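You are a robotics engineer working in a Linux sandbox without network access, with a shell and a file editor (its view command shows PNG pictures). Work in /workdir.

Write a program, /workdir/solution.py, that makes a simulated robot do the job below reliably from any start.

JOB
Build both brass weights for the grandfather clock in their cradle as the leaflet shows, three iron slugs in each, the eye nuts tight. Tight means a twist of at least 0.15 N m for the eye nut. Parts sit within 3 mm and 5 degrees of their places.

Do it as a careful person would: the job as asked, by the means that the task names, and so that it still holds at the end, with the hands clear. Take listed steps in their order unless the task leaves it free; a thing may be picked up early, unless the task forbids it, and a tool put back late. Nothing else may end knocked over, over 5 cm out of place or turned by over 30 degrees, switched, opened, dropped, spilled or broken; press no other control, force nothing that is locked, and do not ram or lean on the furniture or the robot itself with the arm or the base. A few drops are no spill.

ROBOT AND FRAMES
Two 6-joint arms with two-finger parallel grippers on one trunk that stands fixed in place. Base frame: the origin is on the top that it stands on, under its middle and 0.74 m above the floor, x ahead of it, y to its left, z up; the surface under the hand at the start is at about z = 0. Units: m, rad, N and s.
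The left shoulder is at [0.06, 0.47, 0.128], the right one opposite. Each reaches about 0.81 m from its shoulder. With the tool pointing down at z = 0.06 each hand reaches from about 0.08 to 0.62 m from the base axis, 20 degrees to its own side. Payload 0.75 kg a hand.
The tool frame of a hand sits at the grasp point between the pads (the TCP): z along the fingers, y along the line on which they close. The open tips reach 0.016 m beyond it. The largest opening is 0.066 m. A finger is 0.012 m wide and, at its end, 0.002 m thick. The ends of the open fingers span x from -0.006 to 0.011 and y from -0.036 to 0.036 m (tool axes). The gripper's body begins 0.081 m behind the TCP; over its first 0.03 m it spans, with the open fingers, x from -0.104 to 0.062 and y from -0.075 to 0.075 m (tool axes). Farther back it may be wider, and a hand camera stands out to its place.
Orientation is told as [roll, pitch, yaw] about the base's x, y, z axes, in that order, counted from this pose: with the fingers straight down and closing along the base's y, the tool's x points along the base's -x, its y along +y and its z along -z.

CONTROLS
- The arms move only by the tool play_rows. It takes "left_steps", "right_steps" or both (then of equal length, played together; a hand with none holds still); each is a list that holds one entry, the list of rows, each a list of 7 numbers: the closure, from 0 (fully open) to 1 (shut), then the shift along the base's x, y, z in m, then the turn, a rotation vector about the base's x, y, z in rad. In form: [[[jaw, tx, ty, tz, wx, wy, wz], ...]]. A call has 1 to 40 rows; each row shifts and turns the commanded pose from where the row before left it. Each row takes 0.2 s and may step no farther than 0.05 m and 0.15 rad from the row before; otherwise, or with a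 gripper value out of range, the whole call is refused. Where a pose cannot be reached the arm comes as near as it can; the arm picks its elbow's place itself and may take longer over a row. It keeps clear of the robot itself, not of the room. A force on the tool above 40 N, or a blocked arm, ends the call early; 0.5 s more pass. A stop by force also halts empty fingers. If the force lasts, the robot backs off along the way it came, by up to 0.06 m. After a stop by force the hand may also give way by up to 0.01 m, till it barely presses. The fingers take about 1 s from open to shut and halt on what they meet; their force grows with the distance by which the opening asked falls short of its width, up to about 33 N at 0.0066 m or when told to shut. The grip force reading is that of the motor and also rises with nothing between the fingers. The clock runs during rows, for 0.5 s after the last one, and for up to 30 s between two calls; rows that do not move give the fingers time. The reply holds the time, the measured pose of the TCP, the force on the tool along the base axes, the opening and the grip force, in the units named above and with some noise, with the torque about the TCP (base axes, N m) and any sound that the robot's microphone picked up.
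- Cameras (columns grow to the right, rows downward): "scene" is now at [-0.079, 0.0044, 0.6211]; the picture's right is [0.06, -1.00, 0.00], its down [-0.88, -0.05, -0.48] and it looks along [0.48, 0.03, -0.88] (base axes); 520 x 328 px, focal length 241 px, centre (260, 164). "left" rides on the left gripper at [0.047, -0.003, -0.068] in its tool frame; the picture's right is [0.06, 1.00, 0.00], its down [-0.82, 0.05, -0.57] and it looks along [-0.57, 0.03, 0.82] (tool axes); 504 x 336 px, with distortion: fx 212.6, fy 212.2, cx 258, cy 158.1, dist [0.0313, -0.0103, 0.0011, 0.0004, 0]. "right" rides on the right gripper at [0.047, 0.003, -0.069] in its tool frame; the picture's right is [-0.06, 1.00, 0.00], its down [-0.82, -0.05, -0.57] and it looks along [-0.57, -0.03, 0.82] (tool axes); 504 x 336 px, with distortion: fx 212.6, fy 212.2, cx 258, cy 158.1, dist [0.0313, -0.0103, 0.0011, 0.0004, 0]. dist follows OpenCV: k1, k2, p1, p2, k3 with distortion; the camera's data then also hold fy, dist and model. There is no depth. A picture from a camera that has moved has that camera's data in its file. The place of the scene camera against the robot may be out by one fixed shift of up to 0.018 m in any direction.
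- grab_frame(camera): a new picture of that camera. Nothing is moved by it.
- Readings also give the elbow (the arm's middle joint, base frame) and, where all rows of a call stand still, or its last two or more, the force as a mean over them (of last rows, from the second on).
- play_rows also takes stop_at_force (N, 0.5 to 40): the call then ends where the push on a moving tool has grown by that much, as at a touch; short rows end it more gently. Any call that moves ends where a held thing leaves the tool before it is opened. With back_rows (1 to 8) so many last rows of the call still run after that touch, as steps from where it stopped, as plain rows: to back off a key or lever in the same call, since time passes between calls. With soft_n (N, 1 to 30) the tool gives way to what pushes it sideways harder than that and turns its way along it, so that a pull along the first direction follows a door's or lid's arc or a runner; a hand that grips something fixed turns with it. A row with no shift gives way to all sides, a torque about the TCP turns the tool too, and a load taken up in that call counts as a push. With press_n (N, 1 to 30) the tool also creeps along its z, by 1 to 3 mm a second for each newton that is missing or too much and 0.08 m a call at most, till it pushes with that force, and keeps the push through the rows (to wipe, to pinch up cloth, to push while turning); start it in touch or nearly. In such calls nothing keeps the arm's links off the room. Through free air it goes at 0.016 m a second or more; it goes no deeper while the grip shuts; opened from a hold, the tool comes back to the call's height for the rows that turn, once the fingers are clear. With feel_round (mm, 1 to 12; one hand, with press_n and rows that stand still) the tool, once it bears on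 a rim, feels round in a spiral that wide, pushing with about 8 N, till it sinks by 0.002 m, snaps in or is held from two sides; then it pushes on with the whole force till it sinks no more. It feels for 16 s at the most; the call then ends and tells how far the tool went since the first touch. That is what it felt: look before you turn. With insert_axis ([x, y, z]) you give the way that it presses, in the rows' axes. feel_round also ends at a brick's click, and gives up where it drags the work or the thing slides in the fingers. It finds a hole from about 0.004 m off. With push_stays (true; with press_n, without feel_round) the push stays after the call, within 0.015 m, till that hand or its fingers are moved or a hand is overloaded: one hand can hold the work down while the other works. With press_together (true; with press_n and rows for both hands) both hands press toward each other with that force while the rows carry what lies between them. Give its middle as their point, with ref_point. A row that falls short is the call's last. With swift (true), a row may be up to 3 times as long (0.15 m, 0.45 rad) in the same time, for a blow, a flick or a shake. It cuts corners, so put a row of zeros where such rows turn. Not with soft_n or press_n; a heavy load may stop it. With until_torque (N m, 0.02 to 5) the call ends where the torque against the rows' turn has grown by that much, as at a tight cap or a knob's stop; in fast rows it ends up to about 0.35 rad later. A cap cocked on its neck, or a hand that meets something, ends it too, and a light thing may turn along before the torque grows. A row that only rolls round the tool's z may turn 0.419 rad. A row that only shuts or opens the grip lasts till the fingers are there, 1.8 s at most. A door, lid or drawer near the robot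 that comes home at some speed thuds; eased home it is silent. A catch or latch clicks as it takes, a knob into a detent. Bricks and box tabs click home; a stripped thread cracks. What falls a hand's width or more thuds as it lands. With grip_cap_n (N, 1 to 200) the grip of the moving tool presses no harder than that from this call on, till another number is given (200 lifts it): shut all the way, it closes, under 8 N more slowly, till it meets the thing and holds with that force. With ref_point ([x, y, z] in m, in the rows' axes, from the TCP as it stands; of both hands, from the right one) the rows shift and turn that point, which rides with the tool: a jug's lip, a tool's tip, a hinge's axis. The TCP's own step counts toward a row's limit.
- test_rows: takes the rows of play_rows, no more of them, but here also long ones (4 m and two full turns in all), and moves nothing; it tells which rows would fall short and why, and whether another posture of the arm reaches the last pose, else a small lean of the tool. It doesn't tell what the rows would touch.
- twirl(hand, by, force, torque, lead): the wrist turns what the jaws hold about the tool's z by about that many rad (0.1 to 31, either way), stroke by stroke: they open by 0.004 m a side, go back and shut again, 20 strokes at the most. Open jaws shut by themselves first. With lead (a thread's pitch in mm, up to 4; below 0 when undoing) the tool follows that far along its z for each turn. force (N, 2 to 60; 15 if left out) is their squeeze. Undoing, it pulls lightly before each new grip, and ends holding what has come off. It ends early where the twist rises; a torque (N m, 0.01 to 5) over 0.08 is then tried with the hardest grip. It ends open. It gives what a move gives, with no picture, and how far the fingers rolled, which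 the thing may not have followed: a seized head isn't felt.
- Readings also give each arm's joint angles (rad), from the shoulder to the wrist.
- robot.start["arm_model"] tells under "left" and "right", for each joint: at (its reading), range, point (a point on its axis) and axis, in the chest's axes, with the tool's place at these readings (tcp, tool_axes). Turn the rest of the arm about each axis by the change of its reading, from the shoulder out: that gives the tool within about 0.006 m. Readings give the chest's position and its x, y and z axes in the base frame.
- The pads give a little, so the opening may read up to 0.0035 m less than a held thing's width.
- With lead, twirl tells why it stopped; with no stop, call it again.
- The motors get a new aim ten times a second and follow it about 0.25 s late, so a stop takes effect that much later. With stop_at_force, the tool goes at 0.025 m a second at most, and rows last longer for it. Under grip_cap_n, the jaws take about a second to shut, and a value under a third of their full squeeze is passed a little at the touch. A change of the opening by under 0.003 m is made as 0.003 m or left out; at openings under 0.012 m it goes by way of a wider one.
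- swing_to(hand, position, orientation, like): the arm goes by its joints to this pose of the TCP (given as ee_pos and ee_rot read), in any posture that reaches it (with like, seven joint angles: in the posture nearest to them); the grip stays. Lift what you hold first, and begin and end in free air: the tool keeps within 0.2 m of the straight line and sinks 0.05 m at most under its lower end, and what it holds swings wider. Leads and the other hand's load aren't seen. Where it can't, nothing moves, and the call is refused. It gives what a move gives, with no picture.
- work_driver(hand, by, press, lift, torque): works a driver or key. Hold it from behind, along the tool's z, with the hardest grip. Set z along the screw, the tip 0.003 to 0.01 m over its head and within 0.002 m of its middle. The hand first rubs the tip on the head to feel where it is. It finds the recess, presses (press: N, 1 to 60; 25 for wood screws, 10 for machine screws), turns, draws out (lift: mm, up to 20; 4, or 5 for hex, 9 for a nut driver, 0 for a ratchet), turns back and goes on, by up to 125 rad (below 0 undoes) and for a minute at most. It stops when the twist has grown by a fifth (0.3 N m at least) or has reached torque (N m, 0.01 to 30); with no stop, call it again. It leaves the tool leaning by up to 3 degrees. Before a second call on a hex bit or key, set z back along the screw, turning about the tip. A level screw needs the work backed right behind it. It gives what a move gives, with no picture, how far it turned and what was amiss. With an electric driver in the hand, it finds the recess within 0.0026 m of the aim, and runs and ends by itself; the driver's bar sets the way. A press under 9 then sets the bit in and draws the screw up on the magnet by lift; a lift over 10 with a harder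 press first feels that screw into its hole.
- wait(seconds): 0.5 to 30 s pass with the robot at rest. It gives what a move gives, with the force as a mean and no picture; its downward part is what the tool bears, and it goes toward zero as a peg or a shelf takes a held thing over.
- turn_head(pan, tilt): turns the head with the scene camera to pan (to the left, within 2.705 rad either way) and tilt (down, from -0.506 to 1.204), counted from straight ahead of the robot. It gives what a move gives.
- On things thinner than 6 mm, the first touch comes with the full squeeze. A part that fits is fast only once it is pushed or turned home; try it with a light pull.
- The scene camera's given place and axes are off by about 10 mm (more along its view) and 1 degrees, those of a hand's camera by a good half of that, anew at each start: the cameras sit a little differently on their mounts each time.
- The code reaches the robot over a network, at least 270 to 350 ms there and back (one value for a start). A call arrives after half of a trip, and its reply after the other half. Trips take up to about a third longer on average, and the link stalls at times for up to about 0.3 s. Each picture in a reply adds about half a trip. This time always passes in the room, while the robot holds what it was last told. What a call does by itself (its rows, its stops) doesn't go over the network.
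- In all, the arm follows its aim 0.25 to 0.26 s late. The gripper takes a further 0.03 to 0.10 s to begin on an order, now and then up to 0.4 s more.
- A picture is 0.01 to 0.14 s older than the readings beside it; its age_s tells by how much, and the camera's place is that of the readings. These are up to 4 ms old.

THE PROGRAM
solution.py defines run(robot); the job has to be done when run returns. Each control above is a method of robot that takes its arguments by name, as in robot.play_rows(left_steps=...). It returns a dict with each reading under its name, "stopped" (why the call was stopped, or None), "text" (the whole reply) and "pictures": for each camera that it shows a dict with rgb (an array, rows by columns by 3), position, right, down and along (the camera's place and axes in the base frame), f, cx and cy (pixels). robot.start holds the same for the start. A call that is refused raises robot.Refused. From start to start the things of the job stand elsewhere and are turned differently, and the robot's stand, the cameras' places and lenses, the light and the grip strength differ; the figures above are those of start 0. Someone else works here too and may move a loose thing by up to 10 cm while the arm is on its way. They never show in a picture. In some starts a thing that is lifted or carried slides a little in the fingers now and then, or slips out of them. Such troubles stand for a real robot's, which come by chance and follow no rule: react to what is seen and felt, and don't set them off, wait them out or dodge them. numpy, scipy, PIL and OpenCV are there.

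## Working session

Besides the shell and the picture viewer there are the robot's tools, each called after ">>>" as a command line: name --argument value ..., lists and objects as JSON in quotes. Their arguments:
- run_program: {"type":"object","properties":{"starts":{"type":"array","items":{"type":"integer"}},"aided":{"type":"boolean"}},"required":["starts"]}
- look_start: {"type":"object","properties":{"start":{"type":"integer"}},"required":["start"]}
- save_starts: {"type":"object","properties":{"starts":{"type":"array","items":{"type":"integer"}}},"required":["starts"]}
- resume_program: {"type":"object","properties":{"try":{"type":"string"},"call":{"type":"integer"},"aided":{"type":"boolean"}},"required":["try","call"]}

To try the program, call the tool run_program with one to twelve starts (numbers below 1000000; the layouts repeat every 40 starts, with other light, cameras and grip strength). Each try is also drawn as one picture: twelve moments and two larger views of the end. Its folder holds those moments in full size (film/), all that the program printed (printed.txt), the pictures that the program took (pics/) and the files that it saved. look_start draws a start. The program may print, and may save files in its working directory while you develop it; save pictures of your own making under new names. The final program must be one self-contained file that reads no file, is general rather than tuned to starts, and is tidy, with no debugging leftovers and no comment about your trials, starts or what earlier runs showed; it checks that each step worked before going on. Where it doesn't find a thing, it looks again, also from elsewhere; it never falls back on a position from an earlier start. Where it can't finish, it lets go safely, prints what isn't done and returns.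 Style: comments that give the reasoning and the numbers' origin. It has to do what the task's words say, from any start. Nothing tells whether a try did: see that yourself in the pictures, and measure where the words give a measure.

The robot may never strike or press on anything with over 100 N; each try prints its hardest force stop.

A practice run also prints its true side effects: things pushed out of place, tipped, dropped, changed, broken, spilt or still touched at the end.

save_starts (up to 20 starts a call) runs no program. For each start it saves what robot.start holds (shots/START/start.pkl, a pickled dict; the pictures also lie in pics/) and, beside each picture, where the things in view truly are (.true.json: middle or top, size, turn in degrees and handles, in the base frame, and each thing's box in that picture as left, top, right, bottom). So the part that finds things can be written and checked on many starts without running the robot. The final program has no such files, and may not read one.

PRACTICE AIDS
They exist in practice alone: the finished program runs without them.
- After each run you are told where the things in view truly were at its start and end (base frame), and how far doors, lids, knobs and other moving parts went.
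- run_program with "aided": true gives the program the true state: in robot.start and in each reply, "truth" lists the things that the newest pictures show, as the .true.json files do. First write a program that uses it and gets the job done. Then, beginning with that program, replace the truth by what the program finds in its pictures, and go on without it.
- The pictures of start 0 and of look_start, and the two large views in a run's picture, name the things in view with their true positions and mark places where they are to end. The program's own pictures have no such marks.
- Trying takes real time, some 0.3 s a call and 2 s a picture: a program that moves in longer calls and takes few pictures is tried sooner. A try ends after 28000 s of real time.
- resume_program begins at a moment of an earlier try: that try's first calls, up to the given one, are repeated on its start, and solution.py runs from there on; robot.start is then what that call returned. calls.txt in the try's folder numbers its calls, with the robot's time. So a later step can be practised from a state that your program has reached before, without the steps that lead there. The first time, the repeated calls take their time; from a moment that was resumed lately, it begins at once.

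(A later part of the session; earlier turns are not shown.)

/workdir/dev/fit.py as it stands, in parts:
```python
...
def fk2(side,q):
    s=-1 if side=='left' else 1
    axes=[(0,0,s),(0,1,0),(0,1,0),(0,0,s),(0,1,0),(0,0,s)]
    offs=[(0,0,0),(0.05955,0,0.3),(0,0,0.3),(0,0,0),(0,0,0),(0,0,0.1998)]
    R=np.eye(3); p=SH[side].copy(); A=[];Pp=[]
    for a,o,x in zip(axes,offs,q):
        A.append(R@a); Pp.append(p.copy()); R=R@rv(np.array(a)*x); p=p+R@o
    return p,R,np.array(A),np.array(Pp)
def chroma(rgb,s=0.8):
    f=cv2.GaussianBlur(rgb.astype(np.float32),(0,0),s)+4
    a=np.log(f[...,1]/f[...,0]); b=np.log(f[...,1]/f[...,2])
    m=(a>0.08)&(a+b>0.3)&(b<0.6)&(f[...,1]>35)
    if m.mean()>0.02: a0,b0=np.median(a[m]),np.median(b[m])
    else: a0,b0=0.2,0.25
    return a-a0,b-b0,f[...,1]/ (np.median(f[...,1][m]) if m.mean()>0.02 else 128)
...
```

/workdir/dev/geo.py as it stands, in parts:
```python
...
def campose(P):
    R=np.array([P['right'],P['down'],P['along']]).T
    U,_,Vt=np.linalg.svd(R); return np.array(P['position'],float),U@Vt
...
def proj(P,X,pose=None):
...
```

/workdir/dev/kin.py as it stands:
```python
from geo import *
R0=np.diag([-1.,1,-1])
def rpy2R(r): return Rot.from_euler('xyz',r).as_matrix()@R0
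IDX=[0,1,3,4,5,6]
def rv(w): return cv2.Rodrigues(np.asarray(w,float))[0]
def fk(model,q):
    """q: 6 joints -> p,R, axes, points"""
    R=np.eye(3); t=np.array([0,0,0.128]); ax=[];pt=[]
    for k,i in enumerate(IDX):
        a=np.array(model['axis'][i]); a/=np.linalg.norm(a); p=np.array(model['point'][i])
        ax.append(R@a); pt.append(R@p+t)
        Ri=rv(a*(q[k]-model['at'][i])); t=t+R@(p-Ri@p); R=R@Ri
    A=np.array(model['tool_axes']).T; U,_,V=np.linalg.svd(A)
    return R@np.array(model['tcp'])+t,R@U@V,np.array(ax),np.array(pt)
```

```bash
cd /workdir; cat > dev/an2.py <<'E'
import sys; sys.path.insert(0,'dev')
from fit import *
res=pickle.load(open('dev/an1.pkl','rb'))
def grav(side,q):
    p,R,A,Pp=fk2(side,q)
    ms=[(0.8,(Pp[1]+Pp[2])/2,1),(0.75,(Pp[2]+Pp[4])/2,2),(0.75,Pp[4]+(p-Pp[4])*0.42-R[:,0]*0.012,5)]
    return np.array([sum(A[j]@np.cross(c-Pp[j],[0,0,-9.81*m]) for m,c,k in ms if k>=j) for j in range(6)])
for st in (0,13,29):
    T=res[st,'left'][2]; C=np.array([t['centre'] for t in T]); kind=np.array([{'iron slug':0,'brass shell':1,'brass top':2}.get(t['name'],3) for t in T])
    n=len(T)
    for mode in ('none','flex','flex+lens'):
        sig=np.r_[[0.03]*6,[0.006]*3,[0.01]*3,[0.005 if mode!='none' else 1e-7]*6,[2 if 'lens' in mode else 1e-5]*3]
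        m=len(sig); S=np.r_[sig,sig,[0.0003]*(2*n),[0.002]*7]
        x0=np.r_[res[st,'left'][0],np.zeros(m-12),res[st,'right'][0],np.zeros(m-12),np.zeros(2*n+7)]
        VV=[(k,side,v,grav(side,v['q'])) for k,side in enumerate(('left','right')) for v in res[st,side][1] if len(set(v['e'][3]))>=4]
        pre={}
        for k,side,v,g in VV:
            p,R,_,_=fk2(side,v['q']); t,Rc=campose(v['P']); pre[id(v)]=(R.T@(t-p),R.T@Rc)
        def rr(x,k,side,v,g,y=np.zeros(6)):
            a=x[k*m:k*m+m]; dC=x[2*m:2*m+2*n].reshape(n,2); D=x[-7:]
            mt,mR=pre[id(v)]; p2,R2,_,_=fk2(side,v['q']+a[:6]+a[12:18]*g+y)
            X,N,U,I=v['e']; X=X.copy(); rad=X[:,:2]-C[I,:2]; rad/=np.linalg.norm(rad,axis=1)[:,None]
            X[:,:2]+=dC[I]+rad*D[kind[I]][:,None]
            X[:,2]+=np.where(kind[I]==2,np.where(X[:,2]<0.007,D[3],D[4]),0)+np.where(kind[I]==0,np.where(X[:,2]<0.02,D[5],D[6]),0)
            P=dict(v['P']); P['f']+=a[18]; P['fy']+=a[18]; P['cx']+=a[19]; P['cy']+=a[20]
            return np.nan_to_num(((proj(P,X,(p2+R2@(mt+a[6:9]),R2@rv(a[9:12])@mR))-U)*N).sum(1))
        f=lambda x:np.r_[np.concatenate([rr(x,*w) for w in VV]),x/S*0.4]
        r=least_squares(f,x0,loss='cauchy',x_scale=S,f_scale=0.7,max_nfev=12); x=r.x
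        print(st,mode,'med',np.median(abs(r.fun)).round(3),'dims',(x[-7:]*1000).round(2))
        for k in (0,1):
            a=x[k*m:k*m+m]; print('   ',np.degrees(a[:6]).round(2),(a[6:9]*1000).round(1),np.degrees(a[9:12]).round(2),'flex mrad/Nm',(a[12:18]*1000).round(1),a[18:].round(2))
        if mode=='flex':
          for w in VV[:16]:
            r=least_squares(lambda y:np.r_[rr(x,*w,y),y/0.003*0.5],np.zeros(6),loss='cauchy',f_scale=0.7,x_scale=0.003)
            if st==13: print('      ',w[2]['name'],np.degrees(r.x).round(2),np.median(abs(r.fun)).round(2),w[3].round(2))
E
time python3 dev/an2.py
```

```text
0 none med 0.29 dims [-0.23 -0.43 -0.48  3.11  3.44  1.21 -1.1 ]
    [ 2.77  0.48 -0.47 -5.77 -1.89 -0.19] [ 1.3 -2.8  3.6] [0.   0.3  0.06] flex mrad/Nm [ 0.  0.  0.  0. -0. -0.] [ 0.  0. -0.]
    [-1.7  -0.27 -0.15  2.33  2.42  4.36] [ 2.  -2.5  3.7] [-0.63 -0.07 -0.33] flex mrad/Nm [-0. -0.  0. -0.  0.  0.] [-0. -0. -0.]
0 flex med 0.28 dims [-0.24 -0.41 -0.47  3.2   3.51  1.27 -0.97]
    [ 2.73  0.23 -0.75 -5.74 -1.82 -0.08] [ 1.  -2.9  4.2] [-0.02  0.32  0.16] flex mrad/Nm [-0.   0.4  1.7  8.1  1.  -0.4] [ 0. -0. -0.]
    [-1.65 -0.02 -0.16  2.3   2.33  4.58] [ 2.3 -2.8  2.8] [-0.65 -0.07 -0.55] flex mrad/Nm [-0.  -0.4 -0.1 -8.1 -3.8 -0.7] [-0. -0. -0.]
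0 flex+lens med 0.279 dims [-0.23 -0.43 -0.44  3.38  3.56  1.39 -0.91]
    [ 2.73  0.24 -0.97 -5.74 -1.84 -0.07] [ 1.6 -2.8  3.5] [-0.01  0.28  0.15] flex mrad/Nm [ 0.   0.4  3.   6.3 -1.7 -0.1] [0.52 0.03 0.01]
    [-1.65 -0.01 -0.32  2.3   2.35  4.47] [ 1.8 -3.   3.6] [-0.63  0.01 -0.43] flex mrad/Nm [-0.  -0.4  0.6 -7.5 -4.4  0.3] [-0.56 -0.27 -0.34]
13 none med 0.251 dims [-0.36 -0.63 -0.12  6.95  3.46  1.85 -0.62]
    [-0.12 -0.14  0.02  2.03 -1.12 -5.4 ] [ 3.   1.2 -5.4] [-0.21 -0.3   0.03] flex mrad/Nm [-0.  0. -0. -0.  0. -0.] [ 0. -0. -0.]
    [-0.79  0.03 -0.43  0.56  2.23  0.89] [-3.7 -8.5  1.3] [-1.   -0.37 -0.03] flex mrad/Nm [ 0.  0. -0. -0. -0. -0.] [ 0. -0. -0.]
13 flex med 0.236 dims [-0.36 -0.64 -0.12  6.88  3.41  1.79 -0.68]
    [-0.1  -0.51  0.93  2.06 -1.25 -5.46] [ 2.8  1.  -5.3] [-0.22 -0.26 -0.07] flex mrad/Nm [ 0.   0.5 -3.3  1.1  5.3  1. ] [ 0. -0.  0.]
    [-0.74 -0.2  -0.08  0.57  2.    0.62] [-3.7 -8.1  0.4] [-0.98 -0.33  0.27] flex mrad/Nm [ 0.   0.3 -0.  -4.8 -2.7 -5.5] [-0. -0. -0.]
       left01 [-0.05 -0.11  0.16  0.02 -0.13 -0.01] 0.23 [ 0.    3.81  3.07  0.   -0.22 -0.  ]
       left02 [-0.05  0.1  -0.11  0.02  0.06 -0.06] 0.24 [ 0.    3.52  3.24 -0.   -0.04  0.  ]
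       left03 [-0.01  0.01  0.04 -0.   -0.05 -0.02] 0.36 [ 0.    5.93  3.12 -0.06 -0.14 -0.  ]
       left05 [ 0.06 -0.1   0.13 -0.09 -0.06  0.04] 0.21 [ 0.    6.24  3.34 -0.04  0.07  0.  ]
       left06 [ 0.   -0.01 -0.03 -0.01  0.05 -0.01] 0.34 [ 0.    6.26  3.35  0.    0.08 -0.  ]
       left07 [-0.32 -0.25  0.4   0.21 -0.22 -0.33] 0.35 [ 0.    6.69  3.08 -0.   -0.17  0.  ]
       left09 [ 0.03 -0.01 -0.06 -0.05  0.03 -0.  ] 0.19 [ 0.    5.39  3.3  -0.1  -0.    0.  ]
       left10 [-1.18 -0.19  0.78  1.17 -0.5  -1.06] 0.38 [ 0.    5.15  3.24 -0.08 -0.06 -0.  ]
       left11 [ 0.01 -0.02  0.03  0.03  0.    0.05] 0.24 [ 0.    5.28  3.36 -0.01  0.06 -0.  ]
       left12 [-0.01 -0.02  0.07  0.02 -0.06  0.01] 0.2 [ 0.    2.5   3.58  0.01  0.27 -0.  ]
       left13 [-0.02  0.1  -0.1   0.02  0.06 -0.01] 0.19 [ 0.    1.88  3.68  0.    0.38 -0.  ]
       left14 [-0.1   0.06 -0.06  0.08 -0.03 -0.17] 0.28 [ 0.    2.68  3.47  0.21  0.16 -0.  ]
       left15 [-0.01 -0.03  0.02  0.    0.    0.04] 0.22 [ 0.    2.75  3.46 -0.21  0.15  0.  ]
       left16 [-0.09  0.02 -0.06  0.    0.08 -0.04] 0.35 [ 0.    6.01  3.2   0.06 -0.08  0.  ]
       left17 [-0.06  0.01 -0.07 -0.    0.04 -0.07] 0.22 [ 0.    5.35  3.3  -0.04 -0.01  0.  ]
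       right01 [-0.07  0.07 -0.04  0.02 -0.03 -0.03] 0.16 [ 0.    3.79  3.07  0.   -0.21 -0.  ]
13 flex+lens med 0.235 dims [-0.38 -0.63 -0.12  6.91  3.49  1.82 -0.68]
    [-0.12 -0.58  1.16  2.06 -1.26 -5.46] [ 3.1  0.5 -5.5] [-0.19 -0.32 -0.04] flex mrad/Nm [-0.   0.5 -4.2  1.1  6.7  0.2] [ 0.31 -0.44  0.12]
    [-0.74 -0.15 -0.28  0.58  2.02  0.58] [-4.  -8.3  0.7] [-0.95 -0.26  0.33] flex mrad/Nm [-0.   0.3  0.7 -2.9 -2.7 -3.6] [-0.27 -0.36 -0.26]
29 none med 0.255 dims [-0.12 -0.63 -0.41  5.42  3.8   2.72 -0.2 ]
    [ 0.58  0.1  -0.22 -1.34  1.41  2.01] [ 5.9  1.3 -9.4] [ 0.17  0.26 -0.6 ] flex mrad/Nm [ 0. -0.  0. -0.  0. -0.] [ 0. -0.  0.]
    [ 0.26 -0.01 -0.04 -0.9   1.77 -1.62] [ 9.9 -0.7 -6. ] [0.46 0.02 0.47] flex mrad/Nm [-0.  0. -0. -0. -0. -0.] [ 0.  0. -0.]
29 flex med 0.252 dims [-0.12 -0.61 -0.39  5.41  3.75  2.73 -0.13]
    [ 0.61  0.27 -0.33 -1.35  1.41  2.2 ] [ 6.   1.6 -9.8] [ 0.19  0.26 -0.41] flex mrad/Nm [ 0.  -0.3  0.2 -3.8 -1.8 -0.7] [ 0. -0. -0.]
    [ 0.27 -0.04 -0.08 -0.93  1.58 -1.41] [10.2 -0.9 -7.2] [0.45 0.03 0.29] flex mrad/Nm [-0.   0.   1.4 -8.4 -7.6 -1.5] [ 0.  0. -0.]
29 flex+lens med 0.251 dims [-0.12 -0.61 -0.39  5.41  3.74  2.72 -0.13]
    [ 0.62  0.25 -0.33 -1.35  1.41  2.19] [  6.2   1.5 -10. ] [ 0.19  0.24 -0.41] flex mrad/Nm [-0.  -0.2  0.3 -3.7 -1.7 -0.7] [ 0.17 -0.11  0.02]
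    [ 0.27 -0.04 -0.07 -0.93  1.59 -1.41] [10.3 -0.8 -7.2] [0.44 0.03 0.27] flex mrad/Nm [ 0.   0.   1.4 -8.3 -7.4 -1.7] [ 0.08  0.08 -0.04]
real	0m58.131s
user	1m14.454s
sys	0m0.334s
```

```bash
cd /workdir; cat > dev/an3.py <<'E'
import sys; sys.path.insert(0,'dev'); sys.path.insert(0,'.')
from fit import *
import json
out={}
for s in range(40):
    d=pickle.load(open(f'shots/{s}/start.pkl','rb'))
    if 'head pan, tilt' not in d: continue
    P=d['pictures']['scene']; T=json.load(open(f'shots/{s}/pics/000_scene.true.json'))['things']
    a,b,g=chroma(P['rgb'],0.6)
    # anchor on the true boxes of the slugs
    t,R=campose(P)
    wood=((a<-0.38)&(b-a<1.05)&(b>-0.15)&(b<0.4)).astype(np.uint8); wood=cv2.morphologyEx(wood,cv2.MORPH_CLOSE,np.ones((5,5))); wood=cv2.morphologyEx(wood,cv2.MORPH_OPEN,np.ones((7,7)))
    n,lab,st,cen=cv2.connectedComponentsWithStats(wood)
    def back(uv,z):
        r=np.c_[(uv[:,0]-P['cx'])/P['f'],(uv[:,1]-P['cy'])/P['f'],np.ones(len(uv))]@R.T
        return t+r*((z-t[2])/r[:,2])[:,None]
    sl=[th for th in T if th['name'] in('iron slug','brass top')]
    e=np.median(np.array([th['centre'] for th in sl])-back(np.array([[(th['box'][0]+th['box'][2])/2,(th['box'][1]+th['box'][3])/2] for th in sl]),0.018),0)
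    for i in range(1,n):
        if st[i,4]<400: continue
        X=back(np.argwhere(lab==i)[:,::-1]*1.,0.02)+e
        (cx,cy),(w,h),ang=cv2.minAreaRect(X[:,:2].astype(np.float32))
        if w>h: ang+=90
        if abs(cy)<0.2 and 0.1<cx<0.45 and max(w,h)>0.17 and max(w,h)<0.3:
            lf=[th['centre'] for th in T if th['name']=='leaflet']
            print(s,np.round([cx,cy,max(w,h),min(w,h),(ang+90)%180-90],3),lf); out[s]=(cx,cy)
c=np.array(list(out.values())); print(c.min(0),c.max(0))
E
python3 dev/an3.py
```

```text
0 [ 0.279 -0.023  0.237  0.097  0.003] [[0.558, 0.031, 0.133]]
2 [0.325 0.029 0.23  0.096 0.13 ] []
4 [0.381 0.03  0.226 0.096 1.999] [[0.679, 0.03, 0.133]]Traceback (most recent call last):
  File "/workdir/dev/an3.py", line 18, in <module>
    e=np.median(np.array([th['centre'] for th in sl])-back(np.array([[(th['box'][0]+th['box'][2])/2,(th['box'][1]+th['box'][3])/2] for th in sl]),0.018),0)
                                                                       ~~^^^^^^^
KeyError: 'box'
```

```bash
cd /workdir; sed -i "s/if th\['name'\] in('iron slug','brass top')\]/if th['name'] in('iron slug','brass top') and 'box' in th]/" dev/an3.py; python3 dev/an3.py
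```

```text
0 [ 0.279 -0.023  0.237  0.097  0.003] [[0.558, 0.031, 0.133]]
2 [0.325 0.029 0.23  0.096 0.13 ] []
4 [0.381 0.03  0.226 0.096 1.999] [[0.679, 0.03, 0.133]]
5 [ 0.375 -0.093  0.175  0.089  1.031] [[0.679, -0.12, 0.133]]
6 [ 0.324 -0.072  0.232  0.097 -0.806] [[0.625, -0.09, 0.133]]
7 [ 0.374 -0.124  0.232  0.097 -1.324] [[0.679, -0.12, 0.133]]
8 [ 0.372 -0.02   0.219  0.088  0.97 ] [[0.677, -0.099, 0.133]]
9 [ 0.33  -0.073  0.228  0.094  0.133] [[0.616, -0.142, 0.133]]
10 [ 0.324 -0.068  0.224  0.101 -2.191] [[0.612, -0.176, 0.133]]
11 [ 0.326 -0.022  0.227  0.087  0.859] []
12 [ 0.324 -0.016  0.219  0.093  0.187] [[0.593, -0.013, 0.133]]
13 [0.387 0.163 0.17  0.077 0.395] [[0.561, -0.107, 0.133]]
13 [ 0.281 -0.13   0.237  0.095  0.945] [[0.561, -0.107, 0.133]]
14 [ 0.329 -0.07   0.23   0.093  1.472] [[0.634, -0.07, 0.133]]
15 [ 0.374 -0.026  0.231  0.097 -1.015] [[0.655, -0.073, 0.133]]
16 [ 0.324  0.083  0.222  0.09  -0.975] []
17 [ 0.228 -0.12   0.224  0.095  0.016] [[0.529, -0.12, 0.133]]
18 [ 0.329 -0.024  0.233  0.093  0.566] [[0.636, -0.064, 0.133]]
19 [ 0.376 -0.02   0.225  0.096  0.327] []
20 [ 0.325  0.03   0.223  0.092 -0.484] [[0.633, 0.047, 0.133]]
22 [0.376 0.034 0.22  0.091 0.678] [[0.662, 0.028, 0.133]]
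23 [0.378 0.032 0.221 0.09  0.208] [[0.678, -0.006, 0.133]]
24 [0.324 0.039 0.218 0.088 0.463] []
25 [ 0.374 -0.021  0.225  0.091 -0.091] [[0.67, -0.023, 0.133]]
26 [0.332 0.08  0.237 0.096 1.085] [[0.634, 0.08, 0.133]]
27 [ 0.379 -0.027  0.242  0.103  1.223] [[0.641, -0.025, 0.133]]
29 [ 0.32  -0.067  0.219  0.09   0.228] [[0.626, -0.031, 0.133]]
30 [ 0.274 -0.019  0.227  0.093 -1.225] [[0.583, -0.012, 0.133]]
31 [ 0.277  0.084  0.225  0.089 -0.313] [[0.563, 0.072, 0.133]]
32 [ 0.373 -0.021  0.224  0.09  -1.991] [[0.639, 0.008, 0.133]]
34 [ 0.375 -0.124  0.232  0.101 -0.155] [[0.678, -0.04, 0.133]]
35 [ 0.33   0.079  0.233  0.094 -0.229] [[0.631, 0.06, 0.133]]
37 [0.374 0.031 0.226 0.097 2.623] [[0.671, 0.022, 0.133]]
38 [ 0.33  -0.07   0.223  0.092 -0.012] [[0.629, -0.07, 0.133]]
39 [ 0.375 -0.072  0.232  0.095  0.252] [[0.649, -0.158, 0.133]]
[ 0.2283 -0.1298] [0.3806 0.0837]
```

```bash
cd /workdir; cat > dev/base2.py <<'E'
import numpy as np, pickle, json, cv2
from scipy.spatial.transform import Rotation as Rot
np.set_printoptions(precision=4,suppress=True,linewidth=200)
R0=np.diag([-1.,1,-1]); IDX=[0,1,3,4,5,6]; D=np.radians
def rv(w): return cv2.Rodrigues(np.asarray(w,float))[0]
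def lg(R): return Rot.from_matrix(R).as_rotvec()
def rpy2R(r): return Rot.from_euler('xyz',r).as_matrix()@R0
def Rz(a): return rv([0,0,a])
def Ry(a): return rv([0,a,0])
def tool(az,tilt=0.,roll=0.): return Rz(az)@Ry(-tilt)@R0@Rz(roll)
SH={'left':np.array([0.06,0.47,0.128]),'right':np.array([0.06,-0.47,0.128])}
OFF={'left':D([2.77,0.48,-0.47,-5.77,-1.89,-0.19]),'right':D([-1.7,-0.27,-0.15,2.33,2.42,4.1])}
def fk(side,q):
    s=-1 if side=='left' else 1
    R=Rz(s*q[0])@Ry(q[1]); p=SH[side]+R@[0.05955,0,0.3]; R=R@Ry(q[2]); p=p+R@[0,0,0.3]
    R=R@Rz(s*q[3])@Ry(q[4])@Rz(s*q[5]); return p+R@[0,0,0.1998],R
def ik(side,p,R,like):
    s=-1 if side=='left' else 1
    w=p-R[:,2]*0.1998-SH[side]; az=np.arctan2(w[1],w[0]); r=np.hypot(w[0],w[1]); d=np.hypot(r,w[2]); L=np.hypot(0.05955,0.3)
    assert d<L+0.3,('reach',p,d)
    e=np.arctan2(r,w[2]); up=e-np.arccos((L*L+d*d-0.09)/(2*L*d)); fo=e+np.arccos((0.09+d*d-L*L)/(0.6*d))
    q2=up-np.arctan2(0.05955,0.3); M=(Rz(az)@Ry(fo)).T@R
    c=[]
    for f in (1,-1):
        b=f*np.arccos(np.clip(M[2,2],-1,1)); a=np.arctan2(f*M[1,2],f*M[0,2]); g=np.arctan2(f*M[2,1],-f*M[2,0])
        c.append(np.array([s*az,q2,fo-q2,s*a,b,s*g]))
    return min(c,key=lambda q:np.abs(q-like).sum())
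LOG=[]
class Arm:
    def __init__(s,robot,side):
        s.r=robot; s.side=side; s.last=robot.start; s.jaw=0. if robot.start[side+'_opening']>0.064 else 1.; s.quiet=False
    @property
    def q(s): return ik(s.side,np.array(s.last[s.side+'_ee_pos']),rpy2R(s.last[s.side+'_ee_rot']),np.array(s.last[s.side+'_joint angles'])[IDX])
    @property
    def p(s): return fk(s.side,s.q+OFF[s.side])[0]
    @property
    def R(s): return fk(s.side,s.q+OFF[s.side])[1]
    def az(s,p): d=np.array(p)[:2]-SH[s.side][:2]; return np.arctan2(d[1],d[0])
    def rows(s,rows,**kw):
        rows=[[float(x) for x in r] for r in rows]
        for i in range(0,len(rows),40):
            s.last=s.r.play_rows(**{s.side+'_steps':[rows[i:i+40]]},**kw)
            if s.last['stopped']: break
        if not s.quiet or s.last['stopped']: s.show()
        return s.last
    def show(s,tag=''):
        l=s.last;k=s.side
        extra=[x for x in l['text'].split('\n') if not x.startswith(('clock','left_','right_','chest','head','left joints','right joints'))]
        print(tag,k[0],l['clock'],'p',(s.p*1000).round(1),'z',s.R[:,2].round(3),'F',l[k+'_ft_force'],'T',l[k+'_wrist_torque'],'o',l[k+'_opening'],l[k+'_gripper_force'],'q',s.q.round(2),l['stopped'] or '',extra or '')
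    def path(s,poses,still=0,**kw):
        q=s.q; pr,Rr=fk(s.side,q); rows=[]; qt=q+OFF[s.side]
        for p,R in poses:
            qt=ik(s.side,p,R,qt); p2,R2=fk(s.side,qt-OFF[s.side])
            d=p2-pr; w=lg(R2@Rr.T); n=int(max(1,np.ceil(np.linalg.norm(d)/0.049),np.ceil(np.linalg.norm(w)/0.149)))
            rows+=[[s.jaw,*(d/n),*(w/n)]]*n; pr,Rr=p2,R2
        return s.rows(rows+[[s.jaw,0,0,0,0,0,0]]*still,**kw)
    def go(s,p,R=None,step=0.035,rstep=0.12,**kw):
        p0,Ra=s.p,s.R
        if R is None: R=Ra
        d=np.array(p,float)-p0; w=lg(R@Ra.T)
        n=int(max(1,np.ceil(np.linalg.norm(d)/step),np.ceil(np.linalg.norm(w)/rstep)))
        return s.path([(p0+d*t,rv(w*t)@Ra) for t in np.arange(1,n+1)/n],**kw)
    def swing(s,p,R,**kw):
        q0=s.q+OFF[s.side]; q1=ik(s.side,np.array(p,float),R,q0); n=int(np.ceil(np.abs(q1-q0).max()/0.09))+1
        return s.path([fk(s.side,q0+(q1-q0)*t) for t in np.arange(1,n+1)/n],**kw)
    def fine(s,p,R,tol=0.0007,n=5):
        for i in range(n):
            if np.linalg.norm(s.p-p)<tol and np.linalg.norm(lg(R@s.R.T))<0.01: break
            s.go(p,R,still=1)
        print('  fine',i,((s.p-p)*1000).round(1),np.degrees(lg(s.R@R.T)).round(2))
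    def grip(s,j,n=1,**kw):
        s.jaw=j; return s.rows([[j,0,0,0,0,0,0]]*n,**kw)
    def pic(s,name,cam=None,other=None):
        cam=cam or s.side
        g=s.r.grab_frame(camera=cam); P=g['pictures'][cam]
        LOG.append((name,cam,P,{k:v for k,v in (other or s).last.items() if k not in('pictures','text')},g.get('truth')))
        cv2.imwrite(name+'.png',P['rgb'][:,:,::-1])
        pickle.dump(LOG,open('log.pkl','wb'))
        return P
    def truth(s,name,near=None):
        T=[t for t in s.last['truth'] if t['name']==name]; near=s.p if near is None else near
        return min(T,key=lambda t:np.linalg.norm(np.array(t['centre'])-near))
    def view(s,X,az,elev,dist):
        "pose with the camera looking at X"
        R=tool(az,D(55)-elev); a=R@[-0.574,0,0.818]; a=rv(R[:,1]*0.0)@a
        return np.array(X)-a*dist-R@[0.047,0,-0.068],R
E
cat dev/base2.py > solution.py; cat >> solution.py <<'E'
def run(robot):
    L=Arm(robot,'left'); R=Arm(robot,'right')
    R.go([0.25,-0.25,0.28],tool(0.9,0.3))
    L.go([0.28,0.42,0.22],tool(0,0)); L.go([0.34,0.52,0.10],tool(0.3,-0.5))
    for j in (0,0.15,0.3,0.5,0.75,0.92,1,0):
        L.grip(j,3); L.pic(f'fing{int(j*100):03d}')
    L.go([0.34,0.45,0.22],tool(0,0))
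    # spindle
    Rt=tool(-0.18,D(35)); p=np.array([0.492,0.391,0.14])
    L.go(p+[-0.05,0.01,0.06],Rt); L.go(p+[-0.04,0.007,0],Rt); L.go(p,Rt); L.fine(p,Rt); L.pic('sp_pre')
    L.grip(1); L.pic('sp_held'); print(L.truth('weight spindle'))
    L.go(p+[-0.03,0,0.16],Rt); print(L.truth('weight spindle'))
    L.swing([0.28,0.10,0.36],tool(-1.1,D(45))); t=L.truth('weight spindle'); print(t)
    R.go([0.22,-0.2,0.27],tool(1.3,0.7))
    X=L.p+L.R@tool(0,D(35)).T@[0,0,-0.13]
    R.go(*R.view(X,1.35,D(0),0.14)); R.pic('sp_side',other=L)
    R.go([0.22,-0.15,0.27],tool(1.3,0.7))
    L.swing([0.28,0.10,0.38],tool(-1.1,D(95))); print(L.truth('weight spindle'))
    X=L.p+L.R@tool(0,D(35)).T@[0,0,-0.13]
    R.go(*R.view(X,1.5,D(0),0.13)); R.pic('sp_under',other=L)
    R.go([0.22,-0.2,0.27],tool(1.3,0.7))
    L.swing([0.28,0.12,0.33],tool(-1.1,D(35))); print(L.truth('weight spindle'))
    L.swing(p+[-0.03,0,0.16],Rt); L.go(p+[0,0,0.01],Rt); L.fine(p+[0,0,0.01],Rt); print(L.truth('weight spindle'))
    L.go(p+[0,0,-0.006],Rt,stop_at_force=5); L.grip(0); print(L.truth('weight spindle'))
    L.go(p+[-0.05,0.01,0.06],Rt); L.go([0.34,0.3,0.25],tool(-0.6,0.5))
    # slug
    Rt=tool(-1.0,D(35)); p=np.array([0.162,0.009,0.022]); p=np.array([0.383,-0.034,0.022])
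    L.swing([0.36,0.0,0.25],Rt); L.go(p+[0,0,0.06],Rt); L.fine(p+[0,0,0.06],Rt); L.go(p,Rt); L.fine(p,Rt); L.pic('sl_pre')
    L.grip(1,3); L.pic('sl_held'); print(L.truth('iron slug'))
    L.go(p+[0,0,0.1],Rt,still=3); L.pic('sl_up'); print(L.truth('iron slug'))
    rng=np.random.default_rng(0)
    for i in range(4):
        q=p+[-0.08,0.03,0.2]+rng.normal(size=3)*(0.02 if i<2 else 0.002); L.go(q,Rt); L.fine(q,Rt,0.0005,6); print(L.truth('iron slug'))
    L.pic('sl_hi')
    R.go(*R.view(L.p,1.2,D(0),0.14)); R.pic('sl_side',other=L)
    L.go(L.p+[0,0,0.06],tool(-1.0,D(35)));
    R.go(*R.view(L.p,1.5,D(-35),0.13)); R.pic('sl_under',other=L); print(L.truth('iron slug'))
    R.go([0.22,-0.2,0.27],tool(1.3,0.7))
    L.go(p+[0,0,0.2],Rt); L.go(p+[0,0,0.012],Rt); L.go(p+[0,0,-0.004],Rt,stop_at_force=8); L.grip(0); L.go(p+[-0.02,0.03,0.23],Rt)
    L.swing([0.25,0.22,0.28],tool(-1.2,0.7))
    # top
    Rt=tool(0.15,D(35)); p=np.array([0.351,-0.426,0.017])
    R.swing(p+[0,0,0.22],Rt); R.go(p+[0,0,0.05],Rt); R.fine(p+[0,0,0.05],Rt); R.go(p,Rt); R.fine(p,Rt); R.pic('top_pre'); R.grip(1,3); R.pic('top_held')
    R.go(p+[0,0,0.22],Rt); R.swing([0.27,-0.03,0.30],tool(1.1,D(35))); print(R.truth('brass top')); R.pic('top_hi')
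    L.go(*L.view(R.p,-1.4,D(0),0.13)); L.pic('top_side',other=R)
    R.go([0.27,-0.03,0.33],tool(1.3,D(90)))
    L.go(*L.view(R.p,-1.6,D(-15),0.13)); L.pic('top_under',other=R)
E
```

```text
(no output)
```

>>> run_program --starts '[0]' --aided true

```text
start 0: the program ran to its end; ended at 206 s after 135 calls; force stops 0; side effects: cw top0 is still touched; picture: runs/007_start0/film.png
truly, at the start (base frame, m): weight spindle middle [0.492, 0.391, 0.087], turned 69.0 degrees; iron slug middle [0.175, 0.237, 0.021], turned 1.0 degrees; iron slug middle [0.268, 0.457, 0.021], turned -2.0 degrees; iron slug middle [0.162, 0.009, 0.021], turned 44.0 degrees; brass shell middle [0.364, -0.131, 0.069], turned -153.0 degrees; brass top middle [0.351, -0.426, 0.008], turned -176.0 degrees; weight spindle middle [0.16, 0.117, 0.087], turned -7.0 degrees; iron slug middle [-0.003, 0.132, 0.021], turned -162.0 degrees; iron slug middle [0.257, 0.262, 0.021], turned -21.0 degrees; iron slug middle [0.383, -0.034, 0.021], turned -165.0 degrees; brass shell middle [0.429, -0.305, 0.069], turned -112.0 degrees; brass top middle [0.103, -0.12, 0.008], turned 139.0 degrees; eye nut middle [0.208, -0.379, 0.006], turned -3.0 degrees; eye nut middle [0.193, -0.086, 0.006], turned -95.0 degrees; parts board middle [0.39, 0.26, 0.009], turned -90.0 degrees; leaflet middle [0.558, 0.031, 0.133], turned -91.0 degrees
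truly, at the end (base frame, m): weight spindle middle [0.503, 0.38, 0.076], turned 68.0 degrees; iron slug middle [0.175, 0.237, 0.021], turned 1.0 degrees; iron slug middle [0.268, 0.457, 0.021], turned -2.0 degrees; iron slug middle [0.162, 0.009, 0.021], turned 44.0 degrees; brass shell middle [0.364, -0.131, 0.069], turned -153.0 degrees; brass top middle [0.268, -0.023, 0.319], turned -108.0 degrees; weight spindle middle [0.16, 0.117, 0.087], turned -7.0 degrees; iron slug middle [-0.003, 0.132, 0.021], turned -162.0 degrees; iron slug middle [0.257, 0.262, 0.021], turned -21.0 degrees; iron slug middle [0.384, -0.029, 0.021], turned -164.0 degrees; brass shell middle [0.429, -0.305, 0.069], turned -112.0 degrees; brass top middle [0.103, -0.12, 0.008], turned 139.0 degrees; eye nut middle [0.208, -0.379, 0.006], turned -3.0 degrees; eye nut middle [0.193, -0.086, 0.006], turned -95.0 degrees; leaflet middle [0.558, 0.031, 0.133], turned -91.0 degrees; parts board middle [0.39, 0.26, 0.009], turned -90.0 degrees
] F [0.5, 1.5, -3.3] T [0.03, -0.07, -0.01] o 0.066 0.0 q [ 0.18 -0.33  2.65  0.    0.18 -0.1 ]  
 r 179.6 p [ 349.9 -426.9   66.1] z [ 0.565  0.084 -0.821] F [0.3, 0.0, -3.5] T [0.01, 0.14, 0.02] o 0.066 0.0 q [ 0.18 -0.34  2.65 -0.04  0.19 -0.08]  
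 r 180.9 p [ 350.6 -427.2   66.8] z [ 0.567  0.082 -0.82 ] F [-1.0, -1.1, -3.0] T [-0.02, 0.05, 0.03] o 0.066 0.1 q [ 0.18 -0.34  2.64 -0.05  0.19 -0.07]  
  fine 4 [-0.4 -1.2 -0.2] [-0.33 -0.01  0.11]
 r 182.2 p [ 357.5 -425.    25.6] z [ 0.586  0.089 -0.806] F [1.1, 0.0, 3.2] T [-0.02, 0.05, -0.05] o 0.066 0.0 q [ 0.18 -0.15  2.7  -0.04 -0.07 -0.06]  
 r 183.5 p [ 353.8 -425.6   20.4] z [ 0.579  0.088 -0.811] F [-4.8, -1.5, 13.7] T [0.32, 0.3, 0.26] o 0.0657 0.0 q [ 0.18 -0.14  2.71 -0.07 -0.09 -0.04]  
 r 184.9 p [ 354.2 -426.7   20.3] z [ 0.581  0.086 -0.81 ] F [-3.3, 0.0, 13.6] T [-0.22, -0.07, -0.37] o 0.066 0.0 q [ 0.18 -0.14  2.71 -0.05 -0.09 -0.06]  
 r 186.3 p [ 354.1 -426.1   20.1] z [ 0.581  0.086 -0.81 ] F [-5.6, -1.1, 22.2] T [0.06, 0.25, -0.06] o 0.066 0.2 q [ 0.18 -0.14  2.71 -0.03 -0.09 -0.08]  
 r 187.6 p [ 354.1 -426.4   20. ] z [ 0.579  0.085 -0.811] F [-5.8, -0.3, 23.2] T [0.22, 0.07, -0.2] o 0.066 0.1 q [ 0.18 -0.14  2.71 -0.03 -0.09 -0.08]  
 r 189.0 p [ 354.3 -426.8   20.1] z [ 0.577  0.085 -0.813] F [-6.6, 0.6, 26.0] T [-0.21, -0.12, -0.73] o 0.066 0.2 q [ 0.18 -0.14  2.71 -0.06 -0.08 -0.05]  
  fine 4 [ 3.3 -0.8  3.1] [ 0.22 -0.63 -0.36]
 r 191.3 p [ 353.8 -420.3   20.3] z [ 0.575  0.097 -0.812] F [-4.1, 2.4, 23.0] T [0.67, -0.08, -0.05] o 0.0531 32.6 q [ 0.2  -0.14  2.7  -0.03 -0.08 -0.09]  
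 r 194.2 p [ 332.7 -431.6  208.4] z [ 0.487  0.074 -0.87 ] F [-0.8, 1.3, -3.8] T [0.03, -0.08, -0.06] o 0.0531 32.6 q [ 0.16 -0.6   2.27 -0.03  0.93 -0.1 ]  
 r 197.7 p [276.7 -30.9 299.7] z [ 0.266  0.507 -0.82 ] F [-1.9, -6.2, -4.8] T [0.02, -0.05, -0.02] o 0.0531 32.7 q [ 1.15  0.07  1.38 -0.06  1.05 -0.04]  
{'name': 'brass top', 'centre': [0.273, -0.039, 0.287], 'size': [0.057, 0.057, 0.015], 'yaw': -119.0, 'tilt': 1, 'foot_top_z': [0.279, 0.295]}
 l 200.5 p [267.8  20.7 290.4] z [ 0.141 -0.797 -0.587] F [-2.7, 4.2, -3.0] T [0.12, 0.11, -0.05] o 0.066 0.0 q [ 0.97 -0.07  1.71  0.62  0.68 -0.64]  
 r 203.9 p [266.3 -27.2 337.2] z [0.261 0.965 0.012] F [0.4, 0.3, 1.6] T [-0.05, 0.08, -0.06] o 0.053 32.1 q [ 1.05 -0.16  2.07  2.39  0.41 -2.55]  
 l 205.4 p [267.8  12.3 332.4] z [-0.026 -0.945 -0.327] F [0.1, -2.0, 2.8] T [0.06, -0.03, 0.07] o 0.066 0.0 q [ 0.85 -0.06  1.74  1.29  0.75 -1.36]
```

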